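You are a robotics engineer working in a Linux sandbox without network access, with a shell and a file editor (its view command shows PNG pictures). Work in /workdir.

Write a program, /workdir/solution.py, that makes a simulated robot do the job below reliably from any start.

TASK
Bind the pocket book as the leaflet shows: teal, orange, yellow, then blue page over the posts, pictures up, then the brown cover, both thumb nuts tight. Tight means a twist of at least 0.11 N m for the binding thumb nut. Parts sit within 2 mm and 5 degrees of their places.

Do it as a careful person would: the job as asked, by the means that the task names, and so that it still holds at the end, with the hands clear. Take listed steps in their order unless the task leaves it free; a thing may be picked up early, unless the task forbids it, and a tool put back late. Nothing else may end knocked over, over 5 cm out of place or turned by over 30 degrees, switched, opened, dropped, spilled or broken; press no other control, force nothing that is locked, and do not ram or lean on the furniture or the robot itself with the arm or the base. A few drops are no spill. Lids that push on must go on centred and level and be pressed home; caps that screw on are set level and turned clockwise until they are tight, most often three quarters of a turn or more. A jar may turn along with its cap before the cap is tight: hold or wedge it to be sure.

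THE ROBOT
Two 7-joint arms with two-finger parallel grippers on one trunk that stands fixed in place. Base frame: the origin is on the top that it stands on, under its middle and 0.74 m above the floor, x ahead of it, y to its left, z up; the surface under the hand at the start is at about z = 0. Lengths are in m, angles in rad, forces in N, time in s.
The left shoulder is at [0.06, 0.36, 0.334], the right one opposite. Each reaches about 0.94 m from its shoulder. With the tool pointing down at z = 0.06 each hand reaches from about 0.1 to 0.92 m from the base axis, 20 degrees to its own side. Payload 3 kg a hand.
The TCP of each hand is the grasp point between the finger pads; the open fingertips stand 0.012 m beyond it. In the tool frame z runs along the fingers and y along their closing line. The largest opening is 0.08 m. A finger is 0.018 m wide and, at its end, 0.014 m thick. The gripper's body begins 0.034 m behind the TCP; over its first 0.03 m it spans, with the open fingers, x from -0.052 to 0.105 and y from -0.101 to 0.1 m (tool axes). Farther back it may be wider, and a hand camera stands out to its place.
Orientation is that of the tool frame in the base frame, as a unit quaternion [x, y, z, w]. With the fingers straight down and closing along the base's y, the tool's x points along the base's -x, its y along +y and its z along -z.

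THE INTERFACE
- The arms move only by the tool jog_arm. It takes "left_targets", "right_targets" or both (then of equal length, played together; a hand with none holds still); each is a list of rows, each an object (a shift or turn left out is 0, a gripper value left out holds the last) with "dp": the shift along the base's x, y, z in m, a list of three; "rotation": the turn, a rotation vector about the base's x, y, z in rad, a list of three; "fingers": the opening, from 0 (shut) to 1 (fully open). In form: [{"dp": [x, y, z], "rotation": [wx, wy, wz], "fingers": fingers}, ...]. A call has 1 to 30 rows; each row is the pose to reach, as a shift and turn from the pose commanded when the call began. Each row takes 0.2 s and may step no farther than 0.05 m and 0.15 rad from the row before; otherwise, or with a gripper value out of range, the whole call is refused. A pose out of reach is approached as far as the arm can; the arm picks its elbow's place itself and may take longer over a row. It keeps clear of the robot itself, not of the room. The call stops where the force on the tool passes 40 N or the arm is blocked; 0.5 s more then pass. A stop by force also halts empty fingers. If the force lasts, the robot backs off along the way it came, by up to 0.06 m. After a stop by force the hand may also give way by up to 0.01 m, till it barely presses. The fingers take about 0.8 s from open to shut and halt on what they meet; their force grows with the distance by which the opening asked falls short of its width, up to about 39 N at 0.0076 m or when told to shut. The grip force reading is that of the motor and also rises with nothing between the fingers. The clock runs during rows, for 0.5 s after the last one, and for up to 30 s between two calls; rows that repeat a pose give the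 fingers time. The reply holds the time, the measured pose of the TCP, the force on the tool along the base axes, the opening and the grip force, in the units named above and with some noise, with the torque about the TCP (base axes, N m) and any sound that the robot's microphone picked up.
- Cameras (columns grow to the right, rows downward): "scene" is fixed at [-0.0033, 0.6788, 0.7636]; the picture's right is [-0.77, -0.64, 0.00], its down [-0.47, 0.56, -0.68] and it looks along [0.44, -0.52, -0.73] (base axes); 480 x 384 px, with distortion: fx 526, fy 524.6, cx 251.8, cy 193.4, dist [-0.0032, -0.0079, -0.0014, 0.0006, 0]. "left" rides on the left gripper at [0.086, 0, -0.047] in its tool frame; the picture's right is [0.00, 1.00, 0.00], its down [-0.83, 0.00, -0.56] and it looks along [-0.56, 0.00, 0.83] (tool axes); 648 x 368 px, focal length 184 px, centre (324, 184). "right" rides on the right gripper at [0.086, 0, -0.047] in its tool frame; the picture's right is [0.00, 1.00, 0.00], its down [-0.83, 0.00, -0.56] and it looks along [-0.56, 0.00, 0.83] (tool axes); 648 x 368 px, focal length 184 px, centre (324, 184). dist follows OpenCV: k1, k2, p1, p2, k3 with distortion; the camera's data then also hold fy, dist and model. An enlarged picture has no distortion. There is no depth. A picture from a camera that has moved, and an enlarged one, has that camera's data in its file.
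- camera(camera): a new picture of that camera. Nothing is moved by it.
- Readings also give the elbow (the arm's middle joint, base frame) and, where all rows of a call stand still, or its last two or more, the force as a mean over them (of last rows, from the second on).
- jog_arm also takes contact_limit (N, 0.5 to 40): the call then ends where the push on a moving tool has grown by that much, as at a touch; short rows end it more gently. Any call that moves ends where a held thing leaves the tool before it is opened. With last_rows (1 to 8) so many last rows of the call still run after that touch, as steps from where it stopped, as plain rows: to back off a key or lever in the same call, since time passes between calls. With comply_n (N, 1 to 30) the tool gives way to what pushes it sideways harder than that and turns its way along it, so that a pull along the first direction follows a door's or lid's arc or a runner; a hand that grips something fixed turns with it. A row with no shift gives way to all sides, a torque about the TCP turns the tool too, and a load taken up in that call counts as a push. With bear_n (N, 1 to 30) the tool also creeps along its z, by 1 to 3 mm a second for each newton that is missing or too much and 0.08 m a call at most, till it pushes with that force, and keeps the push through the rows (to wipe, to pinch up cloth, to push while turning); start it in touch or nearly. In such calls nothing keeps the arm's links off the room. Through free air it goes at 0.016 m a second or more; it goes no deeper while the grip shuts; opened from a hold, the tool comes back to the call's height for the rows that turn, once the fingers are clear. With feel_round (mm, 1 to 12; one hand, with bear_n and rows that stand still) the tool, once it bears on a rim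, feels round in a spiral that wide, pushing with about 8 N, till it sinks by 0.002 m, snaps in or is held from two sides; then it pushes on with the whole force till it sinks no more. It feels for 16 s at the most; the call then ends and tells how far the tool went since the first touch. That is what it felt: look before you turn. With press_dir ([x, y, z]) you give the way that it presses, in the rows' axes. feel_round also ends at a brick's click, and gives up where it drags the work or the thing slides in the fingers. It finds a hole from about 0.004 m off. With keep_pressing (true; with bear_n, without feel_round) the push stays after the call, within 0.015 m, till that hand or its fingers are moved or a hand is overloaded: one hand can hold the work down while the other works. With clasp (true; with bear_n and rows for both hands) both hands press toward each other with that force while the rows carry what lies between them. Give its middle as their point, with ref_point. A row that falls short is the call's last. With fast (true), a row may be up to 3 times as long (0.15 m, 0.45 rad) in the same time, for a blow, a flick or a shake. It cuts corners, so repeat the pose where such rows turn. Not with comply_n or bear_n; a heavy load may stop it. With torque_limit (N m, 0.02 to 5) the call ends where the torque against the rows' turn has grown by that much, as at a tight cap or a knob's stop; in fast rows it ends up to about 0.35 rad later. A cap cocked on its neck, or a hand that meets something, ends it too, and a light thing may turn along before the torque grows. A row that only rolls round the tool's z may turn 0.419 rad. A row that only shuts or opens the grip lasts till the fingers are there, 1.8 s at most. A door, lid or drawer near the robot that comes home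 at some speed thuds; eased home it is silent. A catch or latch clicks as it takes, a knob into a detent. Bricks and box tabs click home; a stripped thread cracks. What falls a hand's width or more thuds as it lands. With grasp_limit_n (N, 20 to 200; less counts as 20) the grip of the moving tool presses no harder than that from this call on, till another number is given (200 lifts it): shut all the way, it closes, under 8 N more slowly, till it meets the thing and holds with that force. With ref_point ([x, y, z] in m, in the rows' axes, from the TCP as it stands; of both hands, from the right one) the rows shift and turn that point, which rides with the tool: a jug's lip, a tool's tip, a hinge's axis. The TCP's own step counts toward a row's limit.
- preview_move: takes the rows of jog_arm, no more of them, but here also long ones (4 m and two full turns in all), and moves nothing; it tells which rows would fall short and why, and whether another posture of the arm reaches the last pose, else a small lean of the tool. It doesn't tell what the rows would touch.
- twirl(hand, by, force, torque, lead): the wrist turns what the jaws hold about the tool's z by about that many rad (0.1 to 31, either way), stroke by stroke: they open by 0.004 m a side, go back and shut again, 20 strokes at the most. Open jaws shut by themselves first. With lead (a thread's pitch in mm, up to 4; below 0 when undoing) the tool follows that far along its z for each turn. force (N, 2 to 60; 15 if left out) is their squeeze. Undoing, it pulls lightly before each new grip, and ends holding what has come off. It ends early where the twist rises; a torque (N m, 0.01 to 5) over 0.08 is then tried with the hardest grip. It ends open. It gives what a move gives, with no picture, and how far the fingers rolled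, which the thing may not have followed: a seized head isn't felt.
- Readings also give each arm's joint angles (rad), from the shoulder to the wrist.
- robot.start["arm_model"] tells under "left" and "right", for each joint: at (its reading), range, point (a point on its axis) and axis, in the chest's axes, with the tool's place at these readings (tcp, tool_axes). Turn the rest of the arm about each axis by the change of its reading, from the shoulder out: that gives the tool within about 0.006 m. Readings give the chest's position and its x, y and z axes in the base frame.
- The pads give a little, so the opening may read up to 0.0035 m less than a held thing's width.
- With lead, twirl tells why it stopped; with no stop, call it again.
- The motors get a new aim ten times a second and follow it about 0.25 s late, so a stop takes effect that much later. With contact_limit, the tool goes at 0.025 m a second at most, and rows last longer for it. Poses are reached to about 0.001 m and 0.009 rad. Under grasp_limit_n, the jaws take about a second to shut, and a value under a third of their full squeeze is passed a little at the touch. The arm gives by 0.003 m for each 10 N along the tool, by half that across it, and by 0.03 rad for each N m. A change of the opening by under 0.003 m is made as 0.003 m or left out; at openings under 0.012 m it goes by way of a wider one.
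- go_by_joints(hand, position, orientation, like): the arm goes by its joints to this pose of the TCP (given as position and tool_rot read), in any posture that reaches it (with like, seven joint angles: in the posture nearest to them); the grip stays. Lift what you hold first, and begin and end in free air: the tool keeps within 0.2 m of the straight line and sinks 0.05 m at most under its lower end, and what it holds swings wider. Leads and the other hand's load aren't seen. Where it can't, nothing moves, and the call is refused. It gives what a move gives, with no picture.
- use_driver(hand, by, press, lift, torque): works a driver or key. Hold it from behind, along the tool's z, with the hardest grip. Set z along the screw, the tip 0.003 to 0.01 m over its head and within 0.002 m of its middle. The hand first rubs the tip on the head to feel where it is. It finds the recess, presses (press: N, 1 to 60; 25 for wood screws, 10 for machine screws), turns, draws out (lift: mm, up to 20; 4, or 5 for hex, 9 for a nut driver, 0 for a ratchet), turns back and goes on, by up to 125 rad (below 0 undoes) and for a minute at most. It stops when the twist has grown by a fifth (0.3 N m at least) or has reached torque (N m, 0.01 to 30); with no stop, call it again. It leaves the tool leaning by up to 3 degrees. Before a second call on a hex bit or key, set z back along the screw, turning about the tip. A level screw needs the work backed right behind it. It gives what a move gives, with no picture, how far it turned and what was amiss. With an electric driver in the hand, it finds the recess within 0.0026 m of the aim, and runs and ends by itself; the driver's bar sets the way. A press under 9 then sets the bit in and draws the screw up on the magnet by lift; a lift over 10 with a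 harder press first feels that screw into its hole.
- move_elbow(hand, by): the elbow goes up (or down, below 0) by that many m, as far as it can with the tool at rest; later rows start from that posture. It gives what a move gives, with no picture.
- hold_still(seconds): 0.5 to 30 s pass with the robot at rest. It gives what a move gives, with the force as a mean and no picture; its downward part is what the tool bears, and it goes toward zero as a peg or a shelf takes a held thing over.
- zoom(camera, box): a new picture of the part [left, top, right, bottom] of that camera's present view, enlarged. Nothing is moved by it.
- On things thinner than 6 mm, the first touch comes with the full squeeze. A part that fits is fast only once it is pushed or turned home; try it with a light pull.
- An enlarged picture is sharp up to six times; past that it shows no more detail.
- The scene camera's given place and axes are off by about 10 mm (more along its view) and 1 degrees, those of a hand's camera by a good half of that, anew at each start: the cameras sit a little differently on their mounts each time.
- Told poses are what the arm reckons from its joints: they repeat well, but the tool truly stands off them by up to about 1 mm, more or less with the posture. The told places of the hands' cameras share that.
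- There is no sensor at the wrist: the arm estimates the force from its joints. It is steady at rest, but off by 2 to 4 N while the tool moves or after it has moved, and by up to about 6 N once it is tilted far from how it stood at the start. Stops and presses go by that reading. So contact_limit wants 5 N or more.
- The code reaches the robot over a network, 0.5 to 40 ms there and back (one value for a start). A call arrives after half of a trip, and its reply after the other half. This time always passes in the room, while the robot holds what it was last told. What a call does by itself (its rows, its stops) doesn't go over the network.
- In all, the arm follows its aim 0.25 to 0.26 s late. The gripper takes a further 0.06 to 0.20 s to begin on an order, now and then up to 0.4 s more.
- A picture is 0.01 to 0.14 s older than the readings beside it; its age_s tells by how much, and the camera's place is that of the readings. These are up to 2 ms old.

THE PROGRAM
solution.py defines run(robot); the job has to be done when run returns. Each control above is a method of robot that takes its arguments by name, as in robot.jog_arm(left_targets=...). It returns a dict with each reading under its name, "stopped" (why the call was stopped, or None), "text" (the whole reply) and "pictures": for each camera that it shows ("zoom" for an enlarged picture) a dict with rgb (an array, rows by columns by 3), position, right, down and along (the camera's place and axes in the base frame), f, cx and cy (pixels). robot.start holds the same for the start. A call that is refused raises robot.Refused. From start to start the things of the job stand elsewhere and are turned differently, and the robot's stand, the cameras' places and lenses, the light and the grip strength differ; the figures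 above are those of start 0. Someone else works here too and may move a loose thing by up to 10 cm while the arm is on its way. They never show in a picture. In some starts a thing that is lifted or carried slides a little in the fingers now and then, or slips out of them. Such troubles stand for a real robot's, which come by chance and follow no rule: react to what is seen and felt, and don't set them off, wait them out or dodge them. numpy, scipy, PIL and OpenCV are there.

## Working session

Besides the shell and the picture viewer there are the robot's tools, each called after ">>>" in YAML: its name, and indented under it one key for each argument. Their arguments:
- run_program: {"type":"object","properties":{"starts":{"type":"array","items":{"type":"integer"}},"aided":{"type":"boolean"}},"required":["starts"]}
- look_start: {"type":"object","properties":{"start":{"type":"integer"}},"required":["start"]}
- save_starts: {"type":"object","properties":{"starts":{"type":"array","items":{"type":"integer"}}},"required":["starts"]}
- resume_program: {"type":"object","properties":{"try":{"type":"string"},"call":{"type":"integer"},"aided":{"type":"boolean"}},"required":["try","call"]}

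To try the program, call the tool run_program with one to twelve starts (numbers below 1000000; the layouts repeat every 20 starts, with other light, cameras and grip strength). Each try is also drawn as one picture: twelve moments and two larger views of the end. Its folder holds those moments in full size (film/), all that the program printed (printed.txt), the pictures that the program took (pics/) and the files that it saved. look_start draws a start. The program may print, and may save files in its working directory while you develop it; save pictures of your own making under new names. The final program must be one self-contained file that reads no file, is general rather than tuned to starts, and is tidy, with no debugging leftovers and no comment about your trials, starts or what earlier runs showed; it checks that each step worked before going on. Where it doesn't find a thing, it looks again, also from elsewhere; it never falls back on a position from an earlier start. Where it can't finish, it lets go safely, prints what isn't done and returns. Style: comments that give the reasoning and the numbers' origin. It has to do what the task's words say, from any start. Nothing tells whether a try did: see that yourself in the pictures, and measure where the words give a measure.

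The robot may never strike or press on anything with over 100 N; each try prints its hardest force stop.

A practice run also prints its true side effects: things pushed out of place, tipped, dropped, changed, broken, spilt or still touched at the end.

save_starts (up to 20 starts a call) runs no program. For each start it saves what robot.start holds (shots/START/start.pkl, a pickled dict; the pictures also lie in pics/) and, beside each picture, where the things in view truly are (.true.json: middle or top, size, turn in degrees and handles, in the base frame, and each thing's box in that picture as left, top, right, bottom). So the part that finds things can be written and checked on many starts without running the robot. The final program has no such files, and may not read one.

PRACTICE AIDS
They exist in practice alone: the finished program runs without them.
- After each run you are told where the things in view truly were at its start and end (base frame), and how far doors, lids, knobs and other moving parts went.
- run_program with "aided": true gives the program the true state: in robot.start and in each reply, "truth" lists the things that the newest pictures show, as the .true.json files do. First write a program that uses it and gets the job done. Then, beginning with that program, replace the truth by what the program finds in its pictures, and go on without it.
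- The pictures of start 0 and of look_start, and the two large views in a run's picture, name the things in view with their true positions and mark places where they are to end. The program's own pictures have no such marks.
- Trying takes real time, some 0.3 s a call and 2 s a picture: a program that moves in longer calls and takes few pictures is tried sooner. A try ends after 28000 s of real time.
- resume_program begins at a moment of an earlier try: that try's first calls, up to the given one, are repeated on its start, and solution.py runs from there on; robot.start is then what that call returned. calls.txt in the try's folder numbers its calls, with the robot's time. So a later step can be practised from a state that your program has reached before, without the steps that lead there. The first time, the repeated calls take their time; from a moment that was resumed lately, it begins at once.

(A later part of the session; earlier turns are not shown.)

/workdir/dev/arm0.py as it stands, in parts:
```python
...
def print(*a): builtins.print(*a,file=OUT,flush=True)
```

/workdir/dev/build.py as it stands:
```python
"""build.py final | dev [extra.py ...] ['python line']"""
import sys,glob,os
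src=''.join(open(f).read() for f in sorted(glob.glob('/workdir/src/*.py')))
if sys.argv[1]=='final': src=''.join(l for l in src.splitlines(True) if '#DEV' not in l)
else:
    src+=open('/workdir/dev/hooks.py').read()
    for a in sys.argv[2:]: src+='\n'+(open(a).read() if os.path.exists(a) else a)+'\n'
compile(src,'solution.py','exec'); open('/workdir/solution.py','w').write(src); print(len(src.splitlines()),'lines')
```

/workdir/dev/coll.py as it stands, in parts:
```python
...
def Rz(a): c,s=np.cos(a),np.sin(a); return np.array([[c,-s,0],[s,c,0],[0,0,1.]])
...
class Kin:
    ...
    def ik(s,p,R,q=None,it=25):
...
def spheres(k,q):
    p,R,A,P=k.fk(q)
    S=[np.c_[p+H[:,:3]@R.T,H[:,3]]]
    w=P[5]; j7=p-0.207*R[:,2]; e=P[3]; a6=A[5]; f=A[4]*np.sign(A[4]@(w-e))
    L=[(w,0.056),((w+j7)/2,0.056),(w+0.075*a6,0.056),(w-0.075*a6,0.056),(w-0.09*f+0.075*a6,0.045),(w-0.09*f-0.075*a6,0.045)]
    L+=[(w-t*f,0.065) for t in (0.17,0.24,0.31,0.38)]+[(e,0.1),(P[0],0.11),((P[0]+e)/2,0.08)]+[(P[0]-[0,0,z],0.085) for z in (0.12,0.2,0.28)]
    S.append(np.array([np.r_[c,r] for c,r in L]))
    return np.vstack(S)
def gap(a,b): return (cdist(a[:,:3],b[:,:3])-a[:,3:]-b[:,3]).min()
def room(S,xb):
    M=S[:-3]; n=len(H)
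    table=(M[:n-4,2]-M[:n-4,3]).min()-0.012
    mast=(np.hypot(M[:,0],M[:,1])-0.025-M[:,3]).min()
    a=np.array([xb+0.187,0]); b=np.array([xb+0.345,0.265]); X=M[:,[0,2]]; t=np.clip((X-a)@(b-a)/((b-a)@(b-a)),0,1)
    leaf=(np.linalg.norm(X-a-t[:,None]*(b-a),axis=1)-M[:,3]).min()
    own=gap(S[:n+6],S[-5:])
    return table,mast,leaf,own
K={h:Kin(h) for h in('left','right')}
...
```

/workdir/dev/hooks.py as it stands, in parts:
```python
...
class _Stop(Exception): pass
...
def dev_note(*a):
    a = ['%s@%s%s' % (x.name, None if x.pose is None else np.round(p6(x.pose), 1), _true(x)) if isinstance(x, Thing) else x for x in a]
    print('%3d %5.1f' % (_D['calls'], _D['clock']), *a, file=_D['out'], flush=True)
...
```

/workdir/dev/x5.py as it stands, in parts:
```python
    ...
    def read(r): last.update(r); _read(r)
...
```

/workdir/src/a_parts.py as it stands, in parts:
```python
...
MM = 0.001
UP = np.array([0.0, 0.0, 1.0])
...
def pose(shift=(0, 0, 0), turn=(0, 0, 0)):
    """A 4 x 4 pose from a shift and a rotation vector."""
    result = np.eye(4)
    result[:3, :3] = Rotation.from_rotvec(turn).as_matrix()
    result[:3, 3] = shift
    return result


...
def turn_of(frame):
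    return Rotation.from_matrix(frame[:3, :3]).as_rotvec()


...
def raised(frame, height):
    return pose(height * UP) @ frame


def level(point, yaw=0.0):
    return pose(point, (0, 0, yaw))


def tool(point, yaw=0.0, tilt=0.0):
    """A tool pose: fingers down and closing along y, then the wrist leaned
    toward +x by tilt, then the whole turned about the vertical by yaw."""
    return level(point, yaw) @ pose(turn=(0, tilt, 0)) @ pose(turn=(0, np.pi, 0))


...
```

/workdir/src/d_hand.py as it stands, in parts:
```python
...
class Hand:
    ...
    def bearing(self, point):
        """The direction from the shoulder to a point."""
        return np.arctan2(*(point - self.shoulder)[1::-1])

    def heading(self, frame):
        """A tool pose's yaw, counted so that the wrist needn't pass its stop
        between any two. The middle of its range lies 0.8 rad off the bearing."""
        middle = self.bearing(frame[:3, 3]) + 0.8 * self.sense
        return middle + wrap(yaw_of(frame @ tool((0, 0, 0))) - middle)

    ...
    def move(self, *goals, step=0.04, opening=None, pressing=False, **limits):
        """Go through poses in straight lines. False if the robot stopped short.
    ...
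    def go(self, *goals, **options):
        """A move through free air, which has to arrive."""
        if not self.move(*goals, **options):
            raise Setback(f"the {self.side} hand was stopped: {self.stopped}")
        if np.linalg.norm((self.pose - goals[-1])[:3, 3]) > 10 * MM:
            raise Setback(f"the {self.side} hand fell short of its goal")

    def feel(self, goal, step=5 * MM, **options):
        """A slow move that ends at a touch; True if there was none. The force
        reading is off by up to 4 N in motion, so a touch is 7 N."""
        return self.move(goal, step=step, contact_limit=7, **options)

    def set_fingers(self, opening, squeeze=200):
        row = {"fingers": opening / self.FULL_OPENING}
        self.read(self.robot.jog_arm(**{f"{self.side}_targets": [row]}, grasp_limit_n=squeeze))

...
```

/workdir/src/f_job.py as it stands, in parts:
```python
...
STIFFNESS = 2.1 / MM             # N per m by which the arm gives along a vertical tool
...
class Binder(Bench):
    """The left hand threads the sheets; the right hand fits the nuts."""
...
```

>>> resume_program:
  try: "025_start9"
  call: 192
  aided: true

```text
start 9: the program ran to its end; ended at 433 s after 148 calls; force stops 0; side effects: none; picture: runs/033_start9/film.png
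truly, at the start (base frame, m): back cover with posts middle [0.32, 0.125, 0.033], turned -90.0 degrees; teal tabbed page middle [0.32, 0.307, 0.019], turned -90.0 degrees; orange tabbed page middle [0.32, -0.065, 0.019], turned -90.0 degrees; yellow tabbed page middle [0.32, 0.391, 0.019], turned -90.0 degrees; blue tabbed page middle [0.32, 0.019, 0.019], turned -90.0 degrees; brown front cover middle [0.32, 0.227, 0.019], turned -90.0 degrees; binding thumb nut middle [0.204, 0.047, 0.007], turned 68.0 degrees; binding thumb nut middle [0.379, -0.17, 0.016], turned 178.0 degrees; binding leaflet middle [0.618, 0.116, 0.133], turned -88.0 degrees; binding project board middle [0.32, 0.125, 0.01], turned -90.0 degrees
truly, at the end (base frame, m): back cover with posts middle [0.289, 0.113, 0.033], turned -92.0 degrees; teal tabbed page middle [0.288, 0.109, 0.024], turned -92.0 degrees; orange tabbed page middle [0.288, 0.109, 0.027], turned -92.0 degrees; yellow tabbed page middle [0.288, 0.109, 0.03], turned -92.0 degrees; blue tabbed page middle [0.288, 0.109, 0.033], turned -92.0 degrees; brown front cover middle [0.288, 0.114, 0.037], turned -92.0 degrees; binding thumb nut middle [0.204, 0.047, 0.007], turned 68.0 degrees; binding thumb nut middle [0.251, 0.13, 0.046], turned -14.0 degrees; binding project board middle [0.32, 0.126, 0.01], turned -90.0 degrees; binding leaflet middle [0.618, 0.116, 0.133], turned -88.0 degrees
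```

```bash
cd /workdir; ls runs | tail -2; grep -v " move " runs/033*/dbg.txt | cut -c1-190
```

```text
032_start9
033_start9
 11 288.9 press 2.5 156>127 N5 F6 s0.0 w20.7/20.7 book 0>0 [267. 144.  46.]
 18 295.9 press 2.5 127>100 N6 F6 s0.2 w20.7/20.7 book -1>-2 [267. 143.  46.]
 25 302.8 press 5.5 100>85 N10 F10 s1.4 w20.7/20.9 book -1>-2 [267. 143.  46.]
 32 310.4 press 5.5 85>85 N8 F7 s1.7 w20.7/20.9 book -1>-12 [266. 141.  46.]
 39 317.8 press 5.5 84>84 N9 F8 s1.3 w20.7/20.9 book -1>-14 [265. 140.  46.]
 46 325.3 press 5.5 84>83 N9 F10 s1.3 w20.7/20.9 book -1>-16 [264. 139.  46.]
 53 332.4 press 8 84>83 N10 F11 s3.9 w20.7/20.7 book -2>-2 [264. 139.  46.]
 60 339.8 press 8 83>82 N9 F6 s3.3 w20.7/20.7 book -1>-1 [263. 139.  46.]
 67 347.6 press 8 82>82 N11 F10 s3.5 w20.7/20.7 book -1>-5 [262. 138.  46.]
 74 354.9 press 8 82>81 N9 F11 s3.9 w20.7/20.7 book 0>0 [261. 139.  46.]
 81 362.5 press 8 81>82 N9 F9 s3.8 w20.7/20.7 book -1>-2 [261. 139.  46.]
 88 370.0 press 10 81>81 N11 F10 s5.0 w20.7/20.7 book -1>-1 [260. 138.  46.]
 95 377.8 press 10 81>81 N11 F8 s4.7 w20.7/20.7 book -1>-3 [259. 137.  46.]
102 385.4 press 10 80>80 N11 F13 s4.5 w20.7/20.7 book -1>-2 [259. 136.  46.]
109 392.9 press 10 80>80 N11 F9 s4.7 w20.7/20.7 book -1>-3 [257. 136.  46.]
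116 400.5 press 10 80>80 N11 F12 s5.1 w20.7/20.7 book -1>-5 [256. 136.  46.]
123 408.1 press 12 80>80 N15 F13 s4.8 w20.7/20.7 book -1>-6 [255. 135.  46.]
130 415.6 press 12 80>78 N15 F15 s5.0 w20.7/20.9 book -1>-12 [252. 132.  46.]
137 422.8 press 12 79>78 N15 F14 s5.0 w20.7/20.7 book -2>-3 [253. 132.  46.]
144 430.3 press 12 78>78 N15 F14 s5.2 w20.7/20.9 book -1>-13 [250. 131.  46.]
146 432.6 END elbows {'left': [array([0.05, 0.37, 0.66]), array([0.05, 0.37, 0.66])], 'right': [array([ 0.17, -0.19,  0.57]), array([ 0.2 , -0.17,  0.58])]} cpu 2
```

```bash
cd /workdir
cat > dev/x7.py <<'EOF'
def _work(self):
    L,R=self.left,self.right; rb=R.robot
    post=np.array([0.2675,0.1438,0.0])
    def truth(r,name): return [t for t in r['truth'] if name in t['name']]
    def state():
        r=rb.zoom(camera='right',box=[270,150,378,211])
        n=min(truth(r,'nut'),key=lambda t:np.hypot(*(np.array(t['centre'])-post)[:2])); b=truth(r,'back')[0]
        rel=(n['yaw']-b['yaw']+160)%360-160
        return rel,n['yaw'],b['yaw'],np.array(n['centre'])
    def G(a,t=0,z=0.0575):
        T=tool(post+[0,0,z],a,t); T[:2,3]-=0.007*T[:2,2]; return T
    R.aim=raised(R.pose,-0.002)
    R.move(R.pose,opening=0.034,pressing=True); R.set_fingers(0.034); R.aim=R.pose.copy()
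    R.go(raised(R.aim,0.02)); R.go(tool(R.aim[:3,3],0.3)); R.go(raised(G(0.3),0.02)); R.go(G(0.3))
    H=tool([0.359,0.1270,0.036],-0.03,0.85)
    L.go(pose((0.0,0.2,0.15))@H,pose((0.02,0.1,0.1))@H,pose((0.02,0,0.06))@H,opening=0.08)
    L.feel(H); L.set_fingers(0,200); wl=L.opening; L.set_fingers(0.07); L.set_fingers(wl+0.005)
    dev_note('left width',wl,L.opening)
    side=level((0,0,0),R.bearing(post))[:3,0]; S=np.pi/6
    def drive(tag,sign,press,sq,until,off=(0,0,0)):
        out=[]
        for k in range(9):
            rel,ny,by,c=state(); post[:2]=c[:2]+off[:2]
            a=np.radians((ny+15+5)%30-5)
            if sign>0: a-=S
            R.go(G(a)); R.set_fingers(0,sq); z0=R.pose[2,3]; w0=R.opening
            push=pose(-press*MM*(UP+side/6))
            if not R.move(push@G(a),*[push@G(a+sign*S*j/4) for j in (1,2,3,4)],pressing=True): raise _Stop()
            rel1,ny,by,c=state()
            out.append('%d>%d(N%.0f s%.1f w%.1f/%.1f b%d F%s)'%(rel,rel1,(R.pose[2,3]-R.aim[2,3])*STIFFNESS,(z0-R.pose[2,3])*1000,w0*1000,R.opening*1000,by+90,np.round(R.force[:2]).astype(int)))
            R.move(G(a+sign*S,0,R.pose[2,3]),opening=0.032,pressing=True); R.set_fingers(0.032)
            if abs(rel1-rel)<20 or (rel1-until)*sign>=0: break
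        dev_note(tag,'press',press,'sq',sq,' '.join(out if sign<0 else out[-2:]))
    drive('stop-only',-1,0,20,0); drive('stop-only',-1,5.5,200,-20); drive('stop-only',-1,0,200,-20)
    L.set_fingers(0,200)
    drive('   ccw',1,0,200,85)
    drive('gripped',-1,0,20,0)
    raise _Stop()
Binder.work=_work
EOF
python3 dev/build.py dev dev/x7.py
```

```text
1613 lines
```

>>> resume_program:
  try: "025_start9"
  call: 192
  aided: true

```text
start 9: the program ran to its end; ended at 367 s after 84 calls; force stops 0; side effects: bk back is still touched; bk blue is still touched; bk front is still touched; picture: runs/034_start9/film.png
truly, at the start (base frame, m): back cover with posts middle [0.32, 0.125, 0.033], turned -90.0 degrees; teal tabbed page middle [0.32, 0.307, 0.019], turned -90.0 degrees; orange tabbed page middle [0.32, -0.065, 0.019], turned -90.0 degrees; yellow tabbed page middle [0.32, 0.391, 0.019], turned -90.0 degrees; blue tabbed page middle [0.32, 0.019, 0.019], turned -90.0 degrees; brown front cover middle [0.32, 0.227, 0.019], turned -90.0 degrees; binding thumb nut middle [0.204, 0.047, 0.007], turned 68.0 degrees; binding thumb nut middle [0.379, -0.17, 0.016], turned 178.0 degrees; binding leaflet middle [0.618, 0.116, 0.133], turned -88.0 degrees; binding project board middle [0.32, 0.125, 0.01], turned -90.0 degrees
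truly, at the end (base frame, m): back cover with posts middle [0.303, 0.133, 0.033], turned -91.0 degrees; teal tabbed page middle [0.303, 0.129, 0.024], turned -91.0 degrees; orange tabbed page middle [0.303, 0.129, 0.027], turned -91.0 degrees; yellow tabbed page middle [0.303, 0.129, 0.03], turned -91.0 degrees; blue tabbed page middle [0.303, 0.129, 0.033], turned -91.0 degrees; brown front cover middle [0.303, 0.133, 0.037], turned -91.0 degrees; binding thumb nut middle [0.204, 0.047, 0.007], turned 68.0 degrees; binding thumb nut middle [0.266, 0.149, 0.046], turned -94.0 degrees; binding project board middle [0.32, 0.125, 0.01], turned -90.0 degrees; binding leaflet middle [0.618, 0.116, 0.133], turned -88.0 degrees
```

```bash
cd /workdir; grep -v " move " runs/034*/dbg.txt | cut -c1-420
```

```text
 11 295.4 left width 0.0591 0.0642
 18 302.3 stop-only press 0 sq 20 156>143(N0 s-0.1 w20.9/21.4 b-2 F[-1  1])
 32 315.4 stop-only press 5.5 sq 200 144>119(N10 s0.6 w20.7/20.7 b-2 F[-2 -2]) 119>116(N7 s2.1 w20.7/20.7 b-2 F[0 0])
 39 322.6 stop-only press 0 sq 200 116>114(N0 s0.2 w20.7/20.7 b-2 F[0 2])
 47 331.0    ccw press 0 sq 200 114>144(N0 s0.0 w20.7/20.7 b-1 F[1 0])
 82 366.6 gripped press 0 sq 20 144>114(N0 s0.1 w20.9/20.9 b-1 F[-1  0]) 114>84(N0 s0.1 w20.9/20.9 b-1 F[-1 -2]) 84>54(N-1 s0.1 w20.9/20.9 b-1 F[-2  0]) 54>25(N1 s0.1 w20.9/20.9 b-1 F[-1 -1]) 25>-3(N1 s0.1 w20.9/20.9 b-1 F[1 0])
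 82 366.6 END elbows {'left': [array([0.05, 0.28, 0.56]), array([0.28, 0.37, 0.66])], 'right': [array([ 0.15, -0.19,  0.57]), array([ 0.19, -0.16,  0.59])]} cpu 2
```

```bash
cd /workdir
cat > dev/x8.py <<'EOF'
def _work(self):
    L,R=self.left,self.right; rb=R.robot
    post=np.array([0.2675,0.1438,0.0])
    def truth(r,name): return [t for t in r['truth'] if name in t['name']]
    def state():
        r=rb.zoom(camera='right',box=[270,150,378,211])
        n=min(truth(r,'nut'),key=lambda t:np.hypot(*(np.array(t['centre'])-post)[:2])); b=truth(r,'back')[0]
        rel=(n['yaw']-b['yaw']+160)%360-160
        return rel,n['yaw'],b['yaw'],np.array(n['centre'])
    def G(a,t=0,z=0.0575):
        T=tool(post+[0,0,z],a,t); T[:2,3]-=0.007*T[:2,2]; return T
    R.aim=raised(R.pose,-0.002)
    R.move(R.pose,opening=0.034,pressing=True); R.set_fingers(0.034); R.aim=R.pose.copy()
    R.go(raised(R.aim,0.02)); R.go(tool(R.aim[:3,3],0.3)); R.go(raised(G(0.3),0.02)); R.go(G(0.3))
    side=level((0,0,0),R.bearing(post))[:3,0]; S=np.pi/6
    def roll(limit,n=15):
        h0=R.heading(R.pose)
        r=rb.jog_arm(right_targets=[{'rotation':[0,0,-S*j/n]} for j in range(1,n+1)],torque_limit=limit); R.read(r)
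        if r['stopped']: R.aim,R.landings=pose(R.aim[:3,3])@pose(turn=turn_of(R.pose)),0
        else: R.aim=R.aim@level((0,0,0),S)
        return np.degrees(h0-R.heading(R.pose)),r
    for limit in (0.02,0.04,0.06,0.1):
        R.go(G(0.4)); R.go(G(0.3)); t,r=roll(limit); dev_note('air',limit,'turned %.0f'%t,r['stopped'],r['right_torque'])
    def drive(tag,press,limits):
        for limit in limits:
            for k in range(5):
                rel,ny,by,c=state(); post[:2]=c[:2]
                a=np.radians((ny+15+5)%30-5)
                R.go(G(a+0.06)); R.go(G(a)); R.set_fingers(0,200); z0=R.pose[2,3]
                if press: R.move(pose(-press*MM*(UP+side/6))@G(a),pressing=True)
                N=(R.pose[2,3]-R.aim[2,3])*STIFFNESS
                t,r=roll(limit); rel1,ny,by1,c=state()
                dev_note(tag,limit,'%d>%d turned %.0f book %d>%d N%.0f s%.1f w%.1f'%(rel,rel1,t,by+90,by1+90,N,(z0-R.pose[2,3])*1000,R.opening*1000),'tq',r['right_torque'][2],str(r['stopped'])[:100],r.get('sound',''))
                h=R.heading(R.pose); zf=R.pose[2,3]+0.0003
                if press: R.move(G(h,0,zf),G(h+np.radians(-91-by1),0,zf),pressing=True)
                R.set_fingers(0.032)
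                if r['stopped'] or rel-rel1<15: break
    drive('single',5,(0.04,0.07,0.1,0.13,0.16,0.2,0.25))
    rel,ny,by,c=state()
    H=tool([c[0]+0.092,c[1]-0.018,0.036],-0.03,0.85)
    R.go(G(0.2))
    L.go(pose((0.0,0.2,0.15))@H,pose((0.02,0.1,0.1))@H,pose((0.02,0,0.06))@H,opening=0.08)
    L.feel(H); L.set_fingers(0,200); dev_note('left',L.opening)
    drive('gripped',0,(0.04,0.07,0.1,0.13,0.16,0.2,0.25,0.3))
    L.set_fingers(0.08); L.go(pose((0.02,0,0.06))@H,pose((0.02,0.1,0.1))@H)
    drive('single',5,(0.07,0.1,0.13,0.16,0.2,0.25))
    raise _Stop()
Binder.work=_work
EOF
python3 dev/build.py dev dev/x8.py
```

```text
1622 lines
```

>>> resume_program:
  try: "025_start9"
  call: 192
  aided: true

```text
start 9: the program ran to its end; ended at 498 s after 235 calls; force stops 0; side effects: none; picture: runs/035_start9/film.png
truly, at the start (base frame, m): back cover with posts middle [0.32, 0.125, 0.033], turned -90.0 degrees; teal tabbed page middle [0.32, 0.307, 0.019], turned -90.0 degrees; orange tabbed page middle [0.32, -0.065, 0.019], turned -90.0 degrees; yellow tabbed page middle [0.32, 0.391, 0.019], turned -90.0 degrees; blue tabbed page middle [0.32, 0.019, 0.019], turned -90.0 degrees; brown front cover middle [0.32, 0.227, 0.019], turned -90.0 degrees; binding thumb nut middle [0.204, 0.047, 0.007], turned 68.0 degrees; binding thumb nut middle [0.379, -0.17, 0.016], turned 178.0 degrees; binding leaflet middle [0.618, 0.116, 0.133], turned -88.0 degrees; binding project board middle [0.32, 0.125, 0.01], turned -90.0 degrees
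truly, at the end (base frame, m): back cover with posts middle [0.304, 0.141, 0.033], turned -91.0 degrees; teal tabbed page middle [0.304, 0.137, 0.024], turned -91.0 degrees; orange tabbed page middle [0.304, 0.137, 0.027], turned -92.0 degrees; yellow tabbed page middle [0.304, 0.137, 0.03], turned -92.0 degrees; blue tabbed page middle [0.304, 0.137, 0.033], turned -91.0 degrees; brown front cover middle [0.304, 0.141, 0.037], turned -92.0 degrees; binding thumb nut middle [0.204, 0.047, 0.007], turned 68.0 degrees; binding thumb nut middle [0.267, 0.158, 0.046], turned -170.0 degrees; binding project board middle [0.32, 0.126, 0.01], turned -90.0 degrees; binding leaflet middle [0.618, 0.116, 0.133], turned -88.0 degrees
```

```bash
cd /workdir; grep -v " move " runs/035*/dbg.txt | cut -c1-220
```

```text
  9 287.4 air 0.02 turned 1 stopped in row 2 (right hand): the torque grew by the amount asked; the commanded pose is now the measured one [0.16, -0.04, 0.05]
 12 290.1 air 0.04 turned 1 stopped in row 2 (right hand): the torque grew by the amount asked; the commanded pose is now the measured one [-0.05, -0.11, -0.07]
 15 295.5 air 0.06 turned 30 None [-0.05, 0.13, -0.14]
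 18 298.6 air 0.1 turned 2 stopped in row 3 (right hand): the torque grew by the amount asked; the commanded pose is now the measured one [-0.11, -0.03, -0.16]
 25 303.3 single 0.04 156>155 turned 0 book 0>1 N10 s0.0 w20.7 tq -0.08 stopped in row 2 (right hand): the torque grew by the amount asked; the commanded pose is now the me 
 34 310.3 single 0.07 155>152 turned 1 book -1>0 N11 s0.0 w20.7 tq 0.02 stopped in row 2 (right hand): the torque grew by the amount asked; the commanded pose is now the me 
 43 317.3 single 0.1 152>150 turned 1 book -1>0 N12 s0.1 w20.7 tq 0.02 stopped in row 2 (right hand): the torque grew by the amount asked; the commanded pose is now the me 
 52 326.7 single 0.13 150>133 turned 16 book -1>0 N11 s0.1 w20.7 tq -0.03 stopped in row 9 (right hand): the torque grew by the amount asked; the commanded pose is now the me 
 61 337.2 single 0.16 133>111 turned 23 book -1>-1 N10 s0.3 w20.7 tq 0.01 stopped in row 13 (right hand): the torque grew by the amount asked; the commanded pose is now the m 
 70 344.9 single 0.2 111>109 turned 1 book -1>2 N10 s0.1 w20.7 tq -0.11 stopped in row 2 (right hand): the torque grew by the amount asked; the commanded pose is now the me 
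 79 352.1 single 0.25 109>108 turned 2 book -1>0 N12 s0.2 w20.7 tq -0.08 stopped in row 3 (right hand): the torque grew by the amount asked; the commanded pose is now the me 
 86 363.9 left 0.0593
 92 367.6 gripped 0.04 107>107 turned 0 book 0>0 N-0 s0.0 w20.7 tq -0.13 stopped in row 2 (right hand): the torque grew by the amount asked; the commanded pose is now the me 
 99 373.0 gripped 0.07 107>106 turned 1 book 0>0 N1 s0.0 w20.7 tq -0.08 stopped in row 3 (right hand): the torque grew by the amount asked; the commanded pose is now the me 
106 377.9 gripped 0.1 106>105 turned 1 book 0>0 N-0 s0.0 w20.7 tq -0.17 stopped in row 2 (right hand): the torque grew by the amount asked; the commanded pose is now the me 
113 383.2 gripped 0.13 105>99 turned 6 book 0>0 N0 s0.1 w20.7 tq -0.24 stopped in row 5 (right hand): the torque grew by the amount asked; the commanded pose is now the me 
120 391.3 gripped 0.16 99>69 turned 30 book 0>0 N-0 s-0.2 w20.7 tq -0.1 None 
127 396.4 gripped 0.16 69>68 turned 1 book 0>0 N1 s0.0 w20.7 tq -0.13 stopped in row 2 (right hand): the torque grew by the amount asked; the commanded pose is now the me 
134 401.6 gripped 0.2 68>64 turned 5 book 0>0 N0 s0.1 w20.7 tq 0.03 stopped in row 3 (right hand): the torque grew by the amount asked; the commanded pose is now the me 
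141 410.2 gripped 0.25 64>34 turned 30 book 0>0 N0 s0.0 w20.7 tq -0.12 None 
148 419.4 gripped 0.25 34>4 turned 30 book 0>0 N-0 s0.0 w20.7 tq -0.18 None 
155 425.3 gripped 0.25 4>1 turned 4 book 0>-1 N1 s0.0 w20.7 tq -0.11 stopped in row 3 (right hand): the torque grew by the amount asked; the commanded pose is now the me 
162 432.6 gripped 0.3 1>-29 turned 30 book -1>-1 N0 s0.0 w20.7 tq 0.06 None 
169 441.8 gripped 0.3 -29>-59 turned 30 book -1>-1 N-0 s0.0 w20.7 tq -0.14 None 
176 450.9 gripped 0.3 -59>-79 turned 20 book -1>-1 N-1 s0.1 w20.7 tq 0.06 stopped in row 11 (right hand): the torque grew by the amount asked; the commanded pose is now the m 
186 459.5 single 0.07 -79>-79 turned 0 book -1>0 N11 s0.0 w20.7 tq -0.02 stopped in row 2 (right hand): the torque grew by the amount asked; the commanded pose is now the me 
195 466.6 single 0.1 -79>-79 turned 0 book -1>-1 N9 s0.1 w20.7 tq -0.31 stopped in row 2 (right hand): the torque grew by the amount asked; the commanded pose is now the me 
204 473.7 single 0.13 -79>-78 turned 0 book -1>-1 N10 s0.1 w20.7 tq -0.08 stopped in row 2 (right hand): the torque grew by the amount asked; the commanded pose is now the me 
213 480.9 single 0.16 -78>-79 turned 3 book -1>0 N11 s0.3 w20.7 tq 0.06 stopped in row 3 (right hand): the torque grew by the amount asked; the commanded pose is now the me 
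222 488.1 single 0.2 -78>-79 turned 3 book -1>0 N11 s0.4 w20.7 tq 0.01 stopped in row 3 (right hand): the torque grew by the amount asked; the commanded pose is now the me 
231 495.5 single 0.25 -79>-79 turned 2 book -1>0 N11 s0.4 w20.7 tq -0.12 stopped in row 3 (right hand): the torque grew by the amount asked; the commanded pose is now the me 
233 497.8 END elbows {'left': [array([0.05, 0.28, 0.56]), array([0.28, 0.37, 0.66])], 'right': [array([ 0.15, -0.19,  0.57]), array([ 0.19, -0.16,  0.59])]} cpu 3
```

```bash
cd /workdir
cat dev/coll.py dev/kin.py; sed -n 1,64p dev/vt.py
```

```text
import numpy as np, pickle
from scipy.spatial.transform import Rotation as Rot
from scipy.spatial.distance import cdist
def Rz(a): c,s=np.cos(a),np.sin(a); return np.array([[c,-s,0],[s,c,0],[0,0,1.]])
def Ry(a): c,s=np.cos(a),np.sin(a); return np.array([[c,0,s],[0,1,0],[-s,0,c]])
def Rx(a): c,s=np.cos(a),np.sin(a); return np.array([[1,0,0],[0,c,-s],[0,s,c]])
def tool(yaw,tilt,side=0): return Rz(yaw)@Ry(tilt)@Rx(side)@Ry(np.pi)
def rod(a,t):
    K=np.array([[0,-a[2],a[1]],[a[2],0,-a[0]],[-a[1],a[0],0]]); return np.eye(3)+np.sin(t)*K+(1-np.cos(t))*K@K
d=pickle.load(open('/workdir/shots/0/start.pkl','rb'))
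class Kin:
    def __init__(s,h):
        m=d['arm_model'][h]; chest=np.array(d['chest position']); s.h=h
        s.at=np.array(m['at']); s.rng=np.array(m['range']); s.pt=np.array(m['point'])+chest; s.ax=np.array(m['axis']); s.ax/=np.linalg.norm(s.ax,axis=1)[:,None]
        s.tcp=np.array(m['tcp'])+chest; s.R0=np.array(m['tool_axes']).T
    def fk(s,q):
        R=np.eye(3); t=np.zeros(3); A=[];P=[]
        for i in range(7):
            a=R@s.ax[i]; p=R@s.pt[i]+t; A.append(a);P.append(p)
            Ri=rod(a,q[i]-s.at[i]); R=Ri@R; t=Ri@(t-p)+p
        return R@s.tcp+t, R@s.R0, np.array(A), np.array(P)
    def ik(s,p,R,q=None,it=25):
        if q is None:
            q=np.array([0,0.3,0,2.4,0,0.8,0.]); sg=1 if s.h=='right' else -1
            az=np.arctan2(p[1]-s.pt[0,1],p[0]-s.pt[0,0]); q[0]=sg*az
            yaw=np.arctan2(-R[0,1],R[1,1]); q7=sg*(az-yaw); q[6]=(q7+0.785+np.pi)%(2*np.pi)-np.pi-0.785
            rad=np.array([np.cos(az),np.sin(az),0]); q[5]=0.35-R[:,2]@rad
        q=q.copy()
        for k in range(it):
            pp,RR,A,P=s.fk(q); E=R@RR.T
            e=np.r_[p-pp,0.5*np.array([E[2,1]-E[1,2],E[0,2]-E[2,0],E[1,0]-E[0,1]]),-q[2]*0.3]
            if np.abs(e).max()<2e-4: break
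            J=np.r_[np.cross(A,pp-P).T,A.T,0.3*np.eye(7)[2:3]]
            dq=J.T@np.linalg.solve(J@J.T+1e-4*np.eye(7),e); q+=dq*min(1,0.5/np.abs(dq).max())
        return q,np.abs(e[:6]).max()
H=[]
for y in np.linspace(-0.084,0.084,9):
    H+=[(0,y,-0.053,0.021),(0.009,y,-0.078,0.022),(-0.009,y,-0.078,0.022)]
H+=[(-0.035,0,-0.062,0.019),(-0.035,0,-0.075,0.019),(0.09,0,-0.052,0.02),(0.065,0,-0.07,0.01),(0.045,0,-0.083,0.01)]
H+=[(0,0,z,0.047) for z in (-0.125,-0.15,-0.18,-0.21)]+[(0,0,-0.235,0.052)]
H+=[(-0.045,0.045,-0.125,0.027),(-0.045,-0.045,-0.125,0.027),(0,0.07,-0.11,0.02),(0,-0.07,-0.11,0.02)]
H+=[(0,y,z,0.012) for y in(-0.022,0.022) for z in (-0.03,-0.012)]
H=np.array(H)
def spheres(k,q):
    p,R,A,P=k.fk(q)
    S=[np.c_[p+H[:,:3]@R.T,H[:,3]]]
    w=P[5]; j7=p-0.207*R[:,2]; e=P[3]; a6=A[5]; f=A[4]*np.sign(A[4]@(w-e))
    L=[(w,0.056),((w+j7)/2,0.056),(w+0.075*a6,0.056),(w-0.075*a6,0.056),(w-0.09*f+0.075*a6,0.045),(w-0.09*f-0.075*a6,0.045)]
    L+=[(w-t*f,0.065) for t in (0.17,0.24,0.31,0.38)]+[(e,0.1),(P[0],0.11),((P[0]+e)/2,0.08)]+[(P[0]-[0,0,z],0.085) for z in (0.12,0.2,0.28)]
    S.append(np.array([np.r_[c,r] for c,r in L]))
    return np.vstack(S)
def gap(a,b): return (cdist(a[:,:3],b[:,:3])-a[:,3:]-b[:,3]).min()
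def room(S,xb):
    M=S[:-3]; n=len(H)
    table=(M[:n-4,2]-M[:n-4,3]).min()-0.012
    mast=(np.hypot(M[:,0],M[:,1])-0.025-M[:,3]).min()
    a=np.array([xb+0.187,0]); b=np.array([xb+0.345,0.265]); X=M[:,[0,2]]; t=np.clip((X-a)@(b-a)/((b-a)@(b-a)),0,1)
    leaf=(np.linalg.norm(X-a-t[:,None]*(b-a),axis=1)-M[:,3]).min()
    own=gap(S[:n+6],S[-5:])
    return table,mast,leaf,own
K={h:Kin(h) for h in('left','right')}
def limit(k,q): return min(np.minimum(q-k.rng[:,0],k.rng[:,1]-q).min(),(1.3-abs(q[4]))*0.4)
import numpy as np, pickle
from scipy.spatial.transform import Rotation as Rot
class Kin:
    def __init__(s, m, chest):
        s.at=np.array(m['at']); s.rng=np.array(m['range']); s.pt=np.array(m['point'])+chest; s.ax=np.array(m['axis']); s.ax/=np.linalg.norm(s.ax,axis=1)[:,None]
        s.tcp=np.array(m['tcp'])+chest; s.R0=np.array(m['tool_axes']).T
    def fk(s,q):
        R=np.eye(3); t=np.zeros(3); A=[];P=[]
        for i in range(7):
            a=R@s.ax[i]; p=R@s.pt[i]+t; A.append(a);P.append(p)
            Ri=Rot.from_rotvec(a*(q[i]-s.at[i])).as_matrix()
            R=Ri@R; t=Ri@(t-p)+p
        return R@s.tcp+t, R@s.R0, np.array(A), np.array(P)
if __name__=='__main__':
    np.set_printoptions(precision=4,suppress=True,linewidth=200)
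    d=pickle.load(open('shots/0/start.pkl','rb'))
    k=Kin(d['arm_model']['left'],np.array(d['chest position']))
    for q4 in (0.105,0.3,0.467,0.7,1.0,2.7,2.8,2.9,2.95,3.0,3.037):
        p,R,A,P=k.fk([0,0,0,q4,0,1,0]); print(q4,np.linalg.norm(P[5]-P[0]))
    p,R,A,P=k.fk(k.at); print(R.T@(P[5]-p), R.T@(P[6]-p))
    print(k.fk([0.684, 0.213, 0.007, 2.925, -0.977, 0.002, 1.672])[:2])
import sys,pickle,time,types,glob
import numpy as np, cv2
np.set_printoptions(precision=2,suppress=True,linewidth=200)
for f in sorted(glob.glob('/workdir/src/[a-c]_*.py')): exec(compile(open(f).read(),f,'exec'))
PALM=Thing('p',make_palm().blocks[:1])
def H(): return types.SimpleNamespace(correction=np.eye(4))
def mkview(t,hand,w=0.08): return View(t[2],hand,[make_fingers(w).at(t[3]),PALM.at(t[3])])
def p6(T): return np.r_[T[:3,3]*1000,np.degrees(turn_of(T))]
def tr(truth,name): return [t for t in truth if name in t['name']]
def tpose(t):
    dy=0.004 if 'tabbed' in t['name'] else 0
    T=level((t['centre'][0],t['centre'][1],t['foot_top_z'][0]),np.radians(t['yaw']+90))
    return T@pose((0,dy,0))
def draw(view,things,others=(),s=1,rot=True):
    im=cv2.resize(view.rgb.astype(np.uint8),None,fx=s,fy=s,interpolation=cv2.INTER_CUBIC)
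    for t in things:
        P,px,d,n=view.outline(t,[o for o in [*things,*others] if o is not t])
        if not len(P): continue
        off,w=view.find_edges(px,n,np.maximum(0.5*MM*view.f/d,0.8))
        for q,ww in zip(px,w): cv2.circle(im,tuple(np.round(((q+0.5)*s-0.5)*16).astype(int)),12,(0,255,0) if ww>0.4 else (255,0,255),-1,cv2.LINE_AA,4)
    return cv2.rotate(im,cv2.ROTATE_180) if rot else im
def sheet(ims,cols,fn='/tmp/s.png',s=1):
    ims=list(ims)
    while len(ims)%cols: ims.append(ims[0]*0)
    S=np.vstack([np.hstack(ims[k:k+cols]) for k in range(0,len(ims),cols)])
    if s!=1: S=cv2.resize(S,None,fx=s,fy=s,interpolation=cv2.INTER_AREA)
    cv2.imwrite(fn,S[...,::-1])
def ortho(view,T,x0,x1,y0,y1,z,res):
    xs=np.arange(x1,x0,-res); ys=np.arange(y1,y0,-res)
    X,Y=np.meshgrid(xs,ys,indexing='ij'); P=carry(T,np.stack([X,Y,0*X+z],-1)*MM)
    return view.colours(view.project(P)[0]).astype(np.uint8)
def resid(thing,views,sel,others=()):
    out=[]
    for v in views:
        P,px,d,n=v.outline(thing,others)
        if not len(P): continue
        off,w=v.find_edges(px,n,np.maximum(0.6*MM*v.f/d,1)); loc=carry(inverse(thing.pose),P)*1000
        for name,f,outward in sel:
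            m=f(loc)&(w>0.3)
            if m.any():
                o=outward(loc[m]); g=((v.project(P[m]+MM*(o@thing.pose[:3,:3].T))[0]-px[m])*n[m]).sum(1)
                k=np.abs(g)>0.4*MM*v.f/d[m]
                out+=[(name,a) for a in off[m][k]/g[k]]
    return {nm:(round(float(np.median([a for n_,a in out if n_==nm])),2),sum(n_==nm for n_,a in out)) for nm,_,_ in sel if any(n_==nm for n_,a in out)}
def wood_of(views): return np.median(np.concatenate([tones(v.rgb)[::4,::4,1:].reshape(-1,2) for v in views]),0)
def load_run(d):
    """views of a run: list of (record, View)"""
    from PIL import Image
    out=[]
    R=pickle.load(open(d+'/views.pkl','rb'))
    F=sorted(glob.glob(d+'/pics/*_zoom.png'),key=lambda f:int(f.split('/')[-1].split('_')[0]))[-len(R):]
    for r,fn in zip(R,F):
        rgb=np.array(Image.open(fn).convert('RGB'))
        h=types.SimpleNamespace(correction=r['correction'],wood=r['wood'])
        T=r['told']
        v=View(dict(rgb=rgb,f=r['f'],cx=r['centre'][0]+.5,cy=r['centre'][1]+.5,right=T[:3,0],down=T[:3,1],along=T[:3,2],position=T[:3,3]),h,[make_fingers(r['opening']).at(r['tool']),PALM.at(r['tool'])])
        out.append((r,v))
    return out
def rec_things(r):
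    o=[]
    for n,p in r['things']:
        t={'board':make_board,'nut':make_nut,'book':lambda:make_book(r['bound'])}.get(n,lambda:make_sheet(n))()
        o.append(t.at(p))
    return o
```

```bash
cd /workdir; cat > dev/t9.py <<'EOF'
import sys; sys.path.insert(0,'dev')
from coll import *
np.set_printoptions(precision=2,suppress=True,linewidth=200)
print('xb yb phi tilt | gap  leafL ownL ownR mastR | limL limR | qL')
for xb,yb in [(.305,.129),(.27,.025),(.32,.025),(.27,.175),(.32,.225),(.27,.1)]:
  for phi,tilt in [(0,.85),(.4,.85),(.8,.85),(.4,.75)]:
    C=np.array([xb,yb,0]); Rb=Rz(phi)
    out=[]
    qL,eL=K['left'].ik(C+Rb@[.054,-.004,.036],tool(phi,tilt)); SL=spheres(K['left'],qL); rl=room(SL,xb if xb!=.305 else .32)
    g=[];own=[];lim=[];mast=[]
    for a in (-.27,0,.27):
        qR,eR=K['right'].ik(C+Rb@[-.038,.016,.0575],tool(phi+a,0)); SR=spheres(K['right'],qR); r=room(SR,xb)
        g.append(gap(SL,SR)); own.append(r[3]); lim.append(limit(K['right'],qR)); mast.append(r[1])
    print(xb,yb,phi,tilt,'|',np.round(np.array(g)*1000),'leaf %.0f own %.0f %.0f mast %.0f'%(rl[2]*1000,rl[3]*1000,min(own)*1000,min(mast)*1000),'| %.2f %.2f'%(limit(K['left'],qL),min(lim)),qL,'%.4f'%eL)
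EOF
python3 dev/t9.py
```

```text
xb yb phi tilt | gap  leafL ownL ownR mastR | limL limR | qL
0.305 0.129 0 0.85 | [1. 3. 2.] leaf 21 own 191 212 mast 88 | 0.36 0.52 [0.5  0.54 0.   2.22 0.4  1.2  0.19] 0.0000
0.305 0.129 0.4 0.85 | [1. 3. 2.] leaf 33 own 156 203 mast 83 | 0.26 0.52 [0.39 0.47 0.   2.37 0.65 1.08 0.24] 0.0000
0.305 0.129 0.8 0.85 | [1. 3. 2.] leaf 53 own 115 196 mast 82 | 0.13 0.52 [0.31 0.39 0.   2.54 0.97 0.96 0.23] 0.0000
0.305 0.129 0.4 0.75 | [-9. -6.  2.] leaf 44 own 147 203 mast 83 | 0.26 0.52 [0.42 0.42 0.   2.43 0.65 0.97 0.26] 0.0000
0.27 0.025 0 0.85 | [1. 3. 2.] leaf 8 own 199 155 mast 48 | 0.30 0.45 [0.71 0.59 0.   2.12 0.55 1.2  0.3 ] 0.0000
0.27 0.025 0.4 0.85 | [1. 3. 2.] leaf 20 own 156 147 mast 46 | 0.18 0.39 [0.64 0.5  0.   2.31 0.84 1.05 0.33] 0.0001
0.27 0.025 0.8 0.85 | [1. 3. 2.] leaf 41 own 113 141 mast 52 | 0.03 0.35 [ 0.61  0.41 -0.    2.51  1.22  0.91  0.29] 0.0000
0.27 0.025 0.4 0.75 | [-9. -6.  2.] leaf 31 own 149 147 mast 46 | 0.19 0.39 [0.67 0.46 0.   2.36 0.84 0.94 0.35] 0.0000
0.32 0.025 0 0.85 | [1. 3. 2.] leaf 8 own 223 166 mast 93 | 0.32 0.52 [ 0.65  0.67 -0.    1.97  0.49  1.28  0.31] 0.0001
0.32 0.025 0.4 0.85 | [1. 3. 2.] leaf 20 own 181 158 mast 90 | 0.22 0.47 [0.57 0.57 0.   2.17 0.76 1.11 0.36] 0.0001
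0.32 0.025 0.8 0.85 | [1. 3. 2.] leaf 41 own 136 152 mast 94 | 0.07 0.43 [0.53 0.47 0.   2.38 1.11 0.95 0.35] 0.0001
0.32 0.025 0.4 0.75 | [-9. -6.  2.] leaf 31 own 174 158 mast 90 | 0.22 0.47 [0.6  0.52 0.   2.23 0.75 1.01 0.39] 0.0000
0.27 0.175 0 0.85 | [1. 3. 2.] leaf 8 own 166 229 mast 64 | 0.37 0.52 [0.45 0.45 0.   2.39 0.38 1.12 0.14] 0.0000
0.27 0.175 0.4 0.85 | [1. 3. 2.] leaf 20 own 134 220 mast 68 | 0.27 0.52 [0.32 0.4  0.   2.52 0.62 1.03 0.17] 0.0000
0.27 0.175 0.8 0.85 | [1. 3. 2.] leaf 41 own 94 212 mast 66 | 0.15 0.52 [0.22 0.33 0.   2.67 0.93 0.93 0.15] 0.0000
0.27 0.175 0.4 0.75 | [-9. -6.  2.] leaf 31 own 124 220 mast 68 | 0.27 0.52 [0.36 0.35 0.   2.58 0.63 0.92 0.19] 0.0000
0.32 0.225 0 0.85 | [1. 3. 2.] leaf 8 own 188 263 mast 64 | 0.42 0.52 [0.3  0.5  0.   2.3  0.25 1.18 0.11] 0.0000
0.32 0.225 0.4 0.85 | [1. 3. 2.] leaf 20 own 160 254 mast 67 | 0.33 0.52 [ 0.16  0.45 -0.    2.4   0.47  1.1   0.17] 0.0001
0.32 0.225 0.8 0.85 | [1. 3. 2.] leaf 41 own 124 247 mast 73 | 0.23 0.52 [0.05 0.39 0.   2.54 0.73 1.   0.19] 0.0000
0.32 0.225 0.4 0.75 | [-9. -6.  2.] leaf 31 own 150 254 mast 67 | 0.33 0.52 [ 0.19  0.4  -0.    2.46  0.47  0.99  0.18] 0.0001
0.27 0.1 0 0.85 | [1. 3. 2.] leaf 8 own 179 191 mast 54 | 0.33 0.52 [ 0.6   0.51 -0.    2.27  0.48  1.16  0.21] 0.0001
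0.27 0.1 0.4 0.85 | [1. 3. 2.] leaf 20 own 141 182 mast 48 | 0.22 0.52 [0.49 0.44 0.   2.43 0.75 1.03 0.24] 0.0000
0.27 0.1 0.8 0.85 | [1. 3. 2.] leaf 41 own 100 175 mast 50 | 0.08 0.52 [0.43 0.36 0.   2.61 1.1  0.92 0.21] 0.0002
0.27 0.1 0.4 0.75 | [-9. -6.  2.] leaf 31 own 133 182 mast 48 | 0.22 0.52 [0.53 0.39 0.   2.49 0.75 0.93 0.26] 0.0000
```

```bash
cd /workdir; cat > dev/t10.py <<'EOF'
import sys; sys.path.insert(0,'dev')
from coll import *
np.set_printoptions(precision=2,suppress=True,linewidth=200)
xb,yb,phi=.27,.1,.4
C=np.array([xb,yb,0]); Rb=Rz(phi)
for tilt,hx,hz in [(.85,.054,.036),(.85,.060,.036),(.95,.054,.034),(.95,.060,.034),(1.05,.060,.033)]:
    qL,eL=K['left'].ik(C+Rb@[hx,-.004,hz],tool(phi,tilt)); SL=spheres(K['left'],qL); rl=room(SL,xb)
    g=[]
    for a in (-.8,-.52,-.26,0,.26,.52,.8):
        qR,eR=K['right'].ik(C+Rb@[-.038,.016,.0575],tool(phi+a,0)); SR=spheres(K['right'],qR)
        D=cdist(SL[:,:3],SR[:,:3])-SL[:,3:]-SR[:,3]; i,j=np.unravel_index(D.argmin(),D.shape); g.append('%.0f(%d,%d)'%(D.min()*1000,i,j))
    print(tilt,hx,*g,'leaf %.0f table %.0f'%(rl[2]*1000,rl[0]*1000))
print(len(H)); print(np.c_[np.arange(len(H)),H*1000][27:42].astype(int).tolist())
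EOF
python3 dev/t10.py
```

```text
0.85 0.054 2(29,37) 3(29,28) 1(29,28) 3(29,28) 2(29,38) -1(29,38) -15(29,5) leaf 20 table 20
0.85 0.06 3(29,37) 9(29,28) 7(29,28) 8(29,28) 4(29,38) 1(29,38) -10(29,5) leaf 15 table 20
0.95 0.054 5(29,37) 13(29,28) 11(29,28) 12(29,28) 7(29,38) 3(29,38) -7(29,5) leaf 1 table 11
0.95 0.06 8(29,37) 17(29,37) 16(29,28) 18(29,28) 10(29,38) 5(29,38) -3(29,2) leaf -4 table 11
1.05 0.06 13(29,37) 22(29,37) 27(29,28) 27(29,38) 17(29,38) 12(29,38) 3(29,2) leaf -25 table 2
45
[[27, -35, 0, -62, 19], [28, -35, 0, -75, 19], [29, 90, 0, -52, 20], [30, 65, 0, -70, 10], [31, 45, 0, -83, 10], [32, 0, 0, -125, 47], [33, 0, 0, -150, 47], [34, 0, 0, -180, 47], [35, 0, 0, -210, 47], [36, 0, 0, -235, 52], [37, -45, 45, -125, 27], [38, -45, -45, -125, 27], [39, 0, 70, -110, 20], [40, 0, -70, -110, 20], [41, 0, -22, -30, 12]]
```

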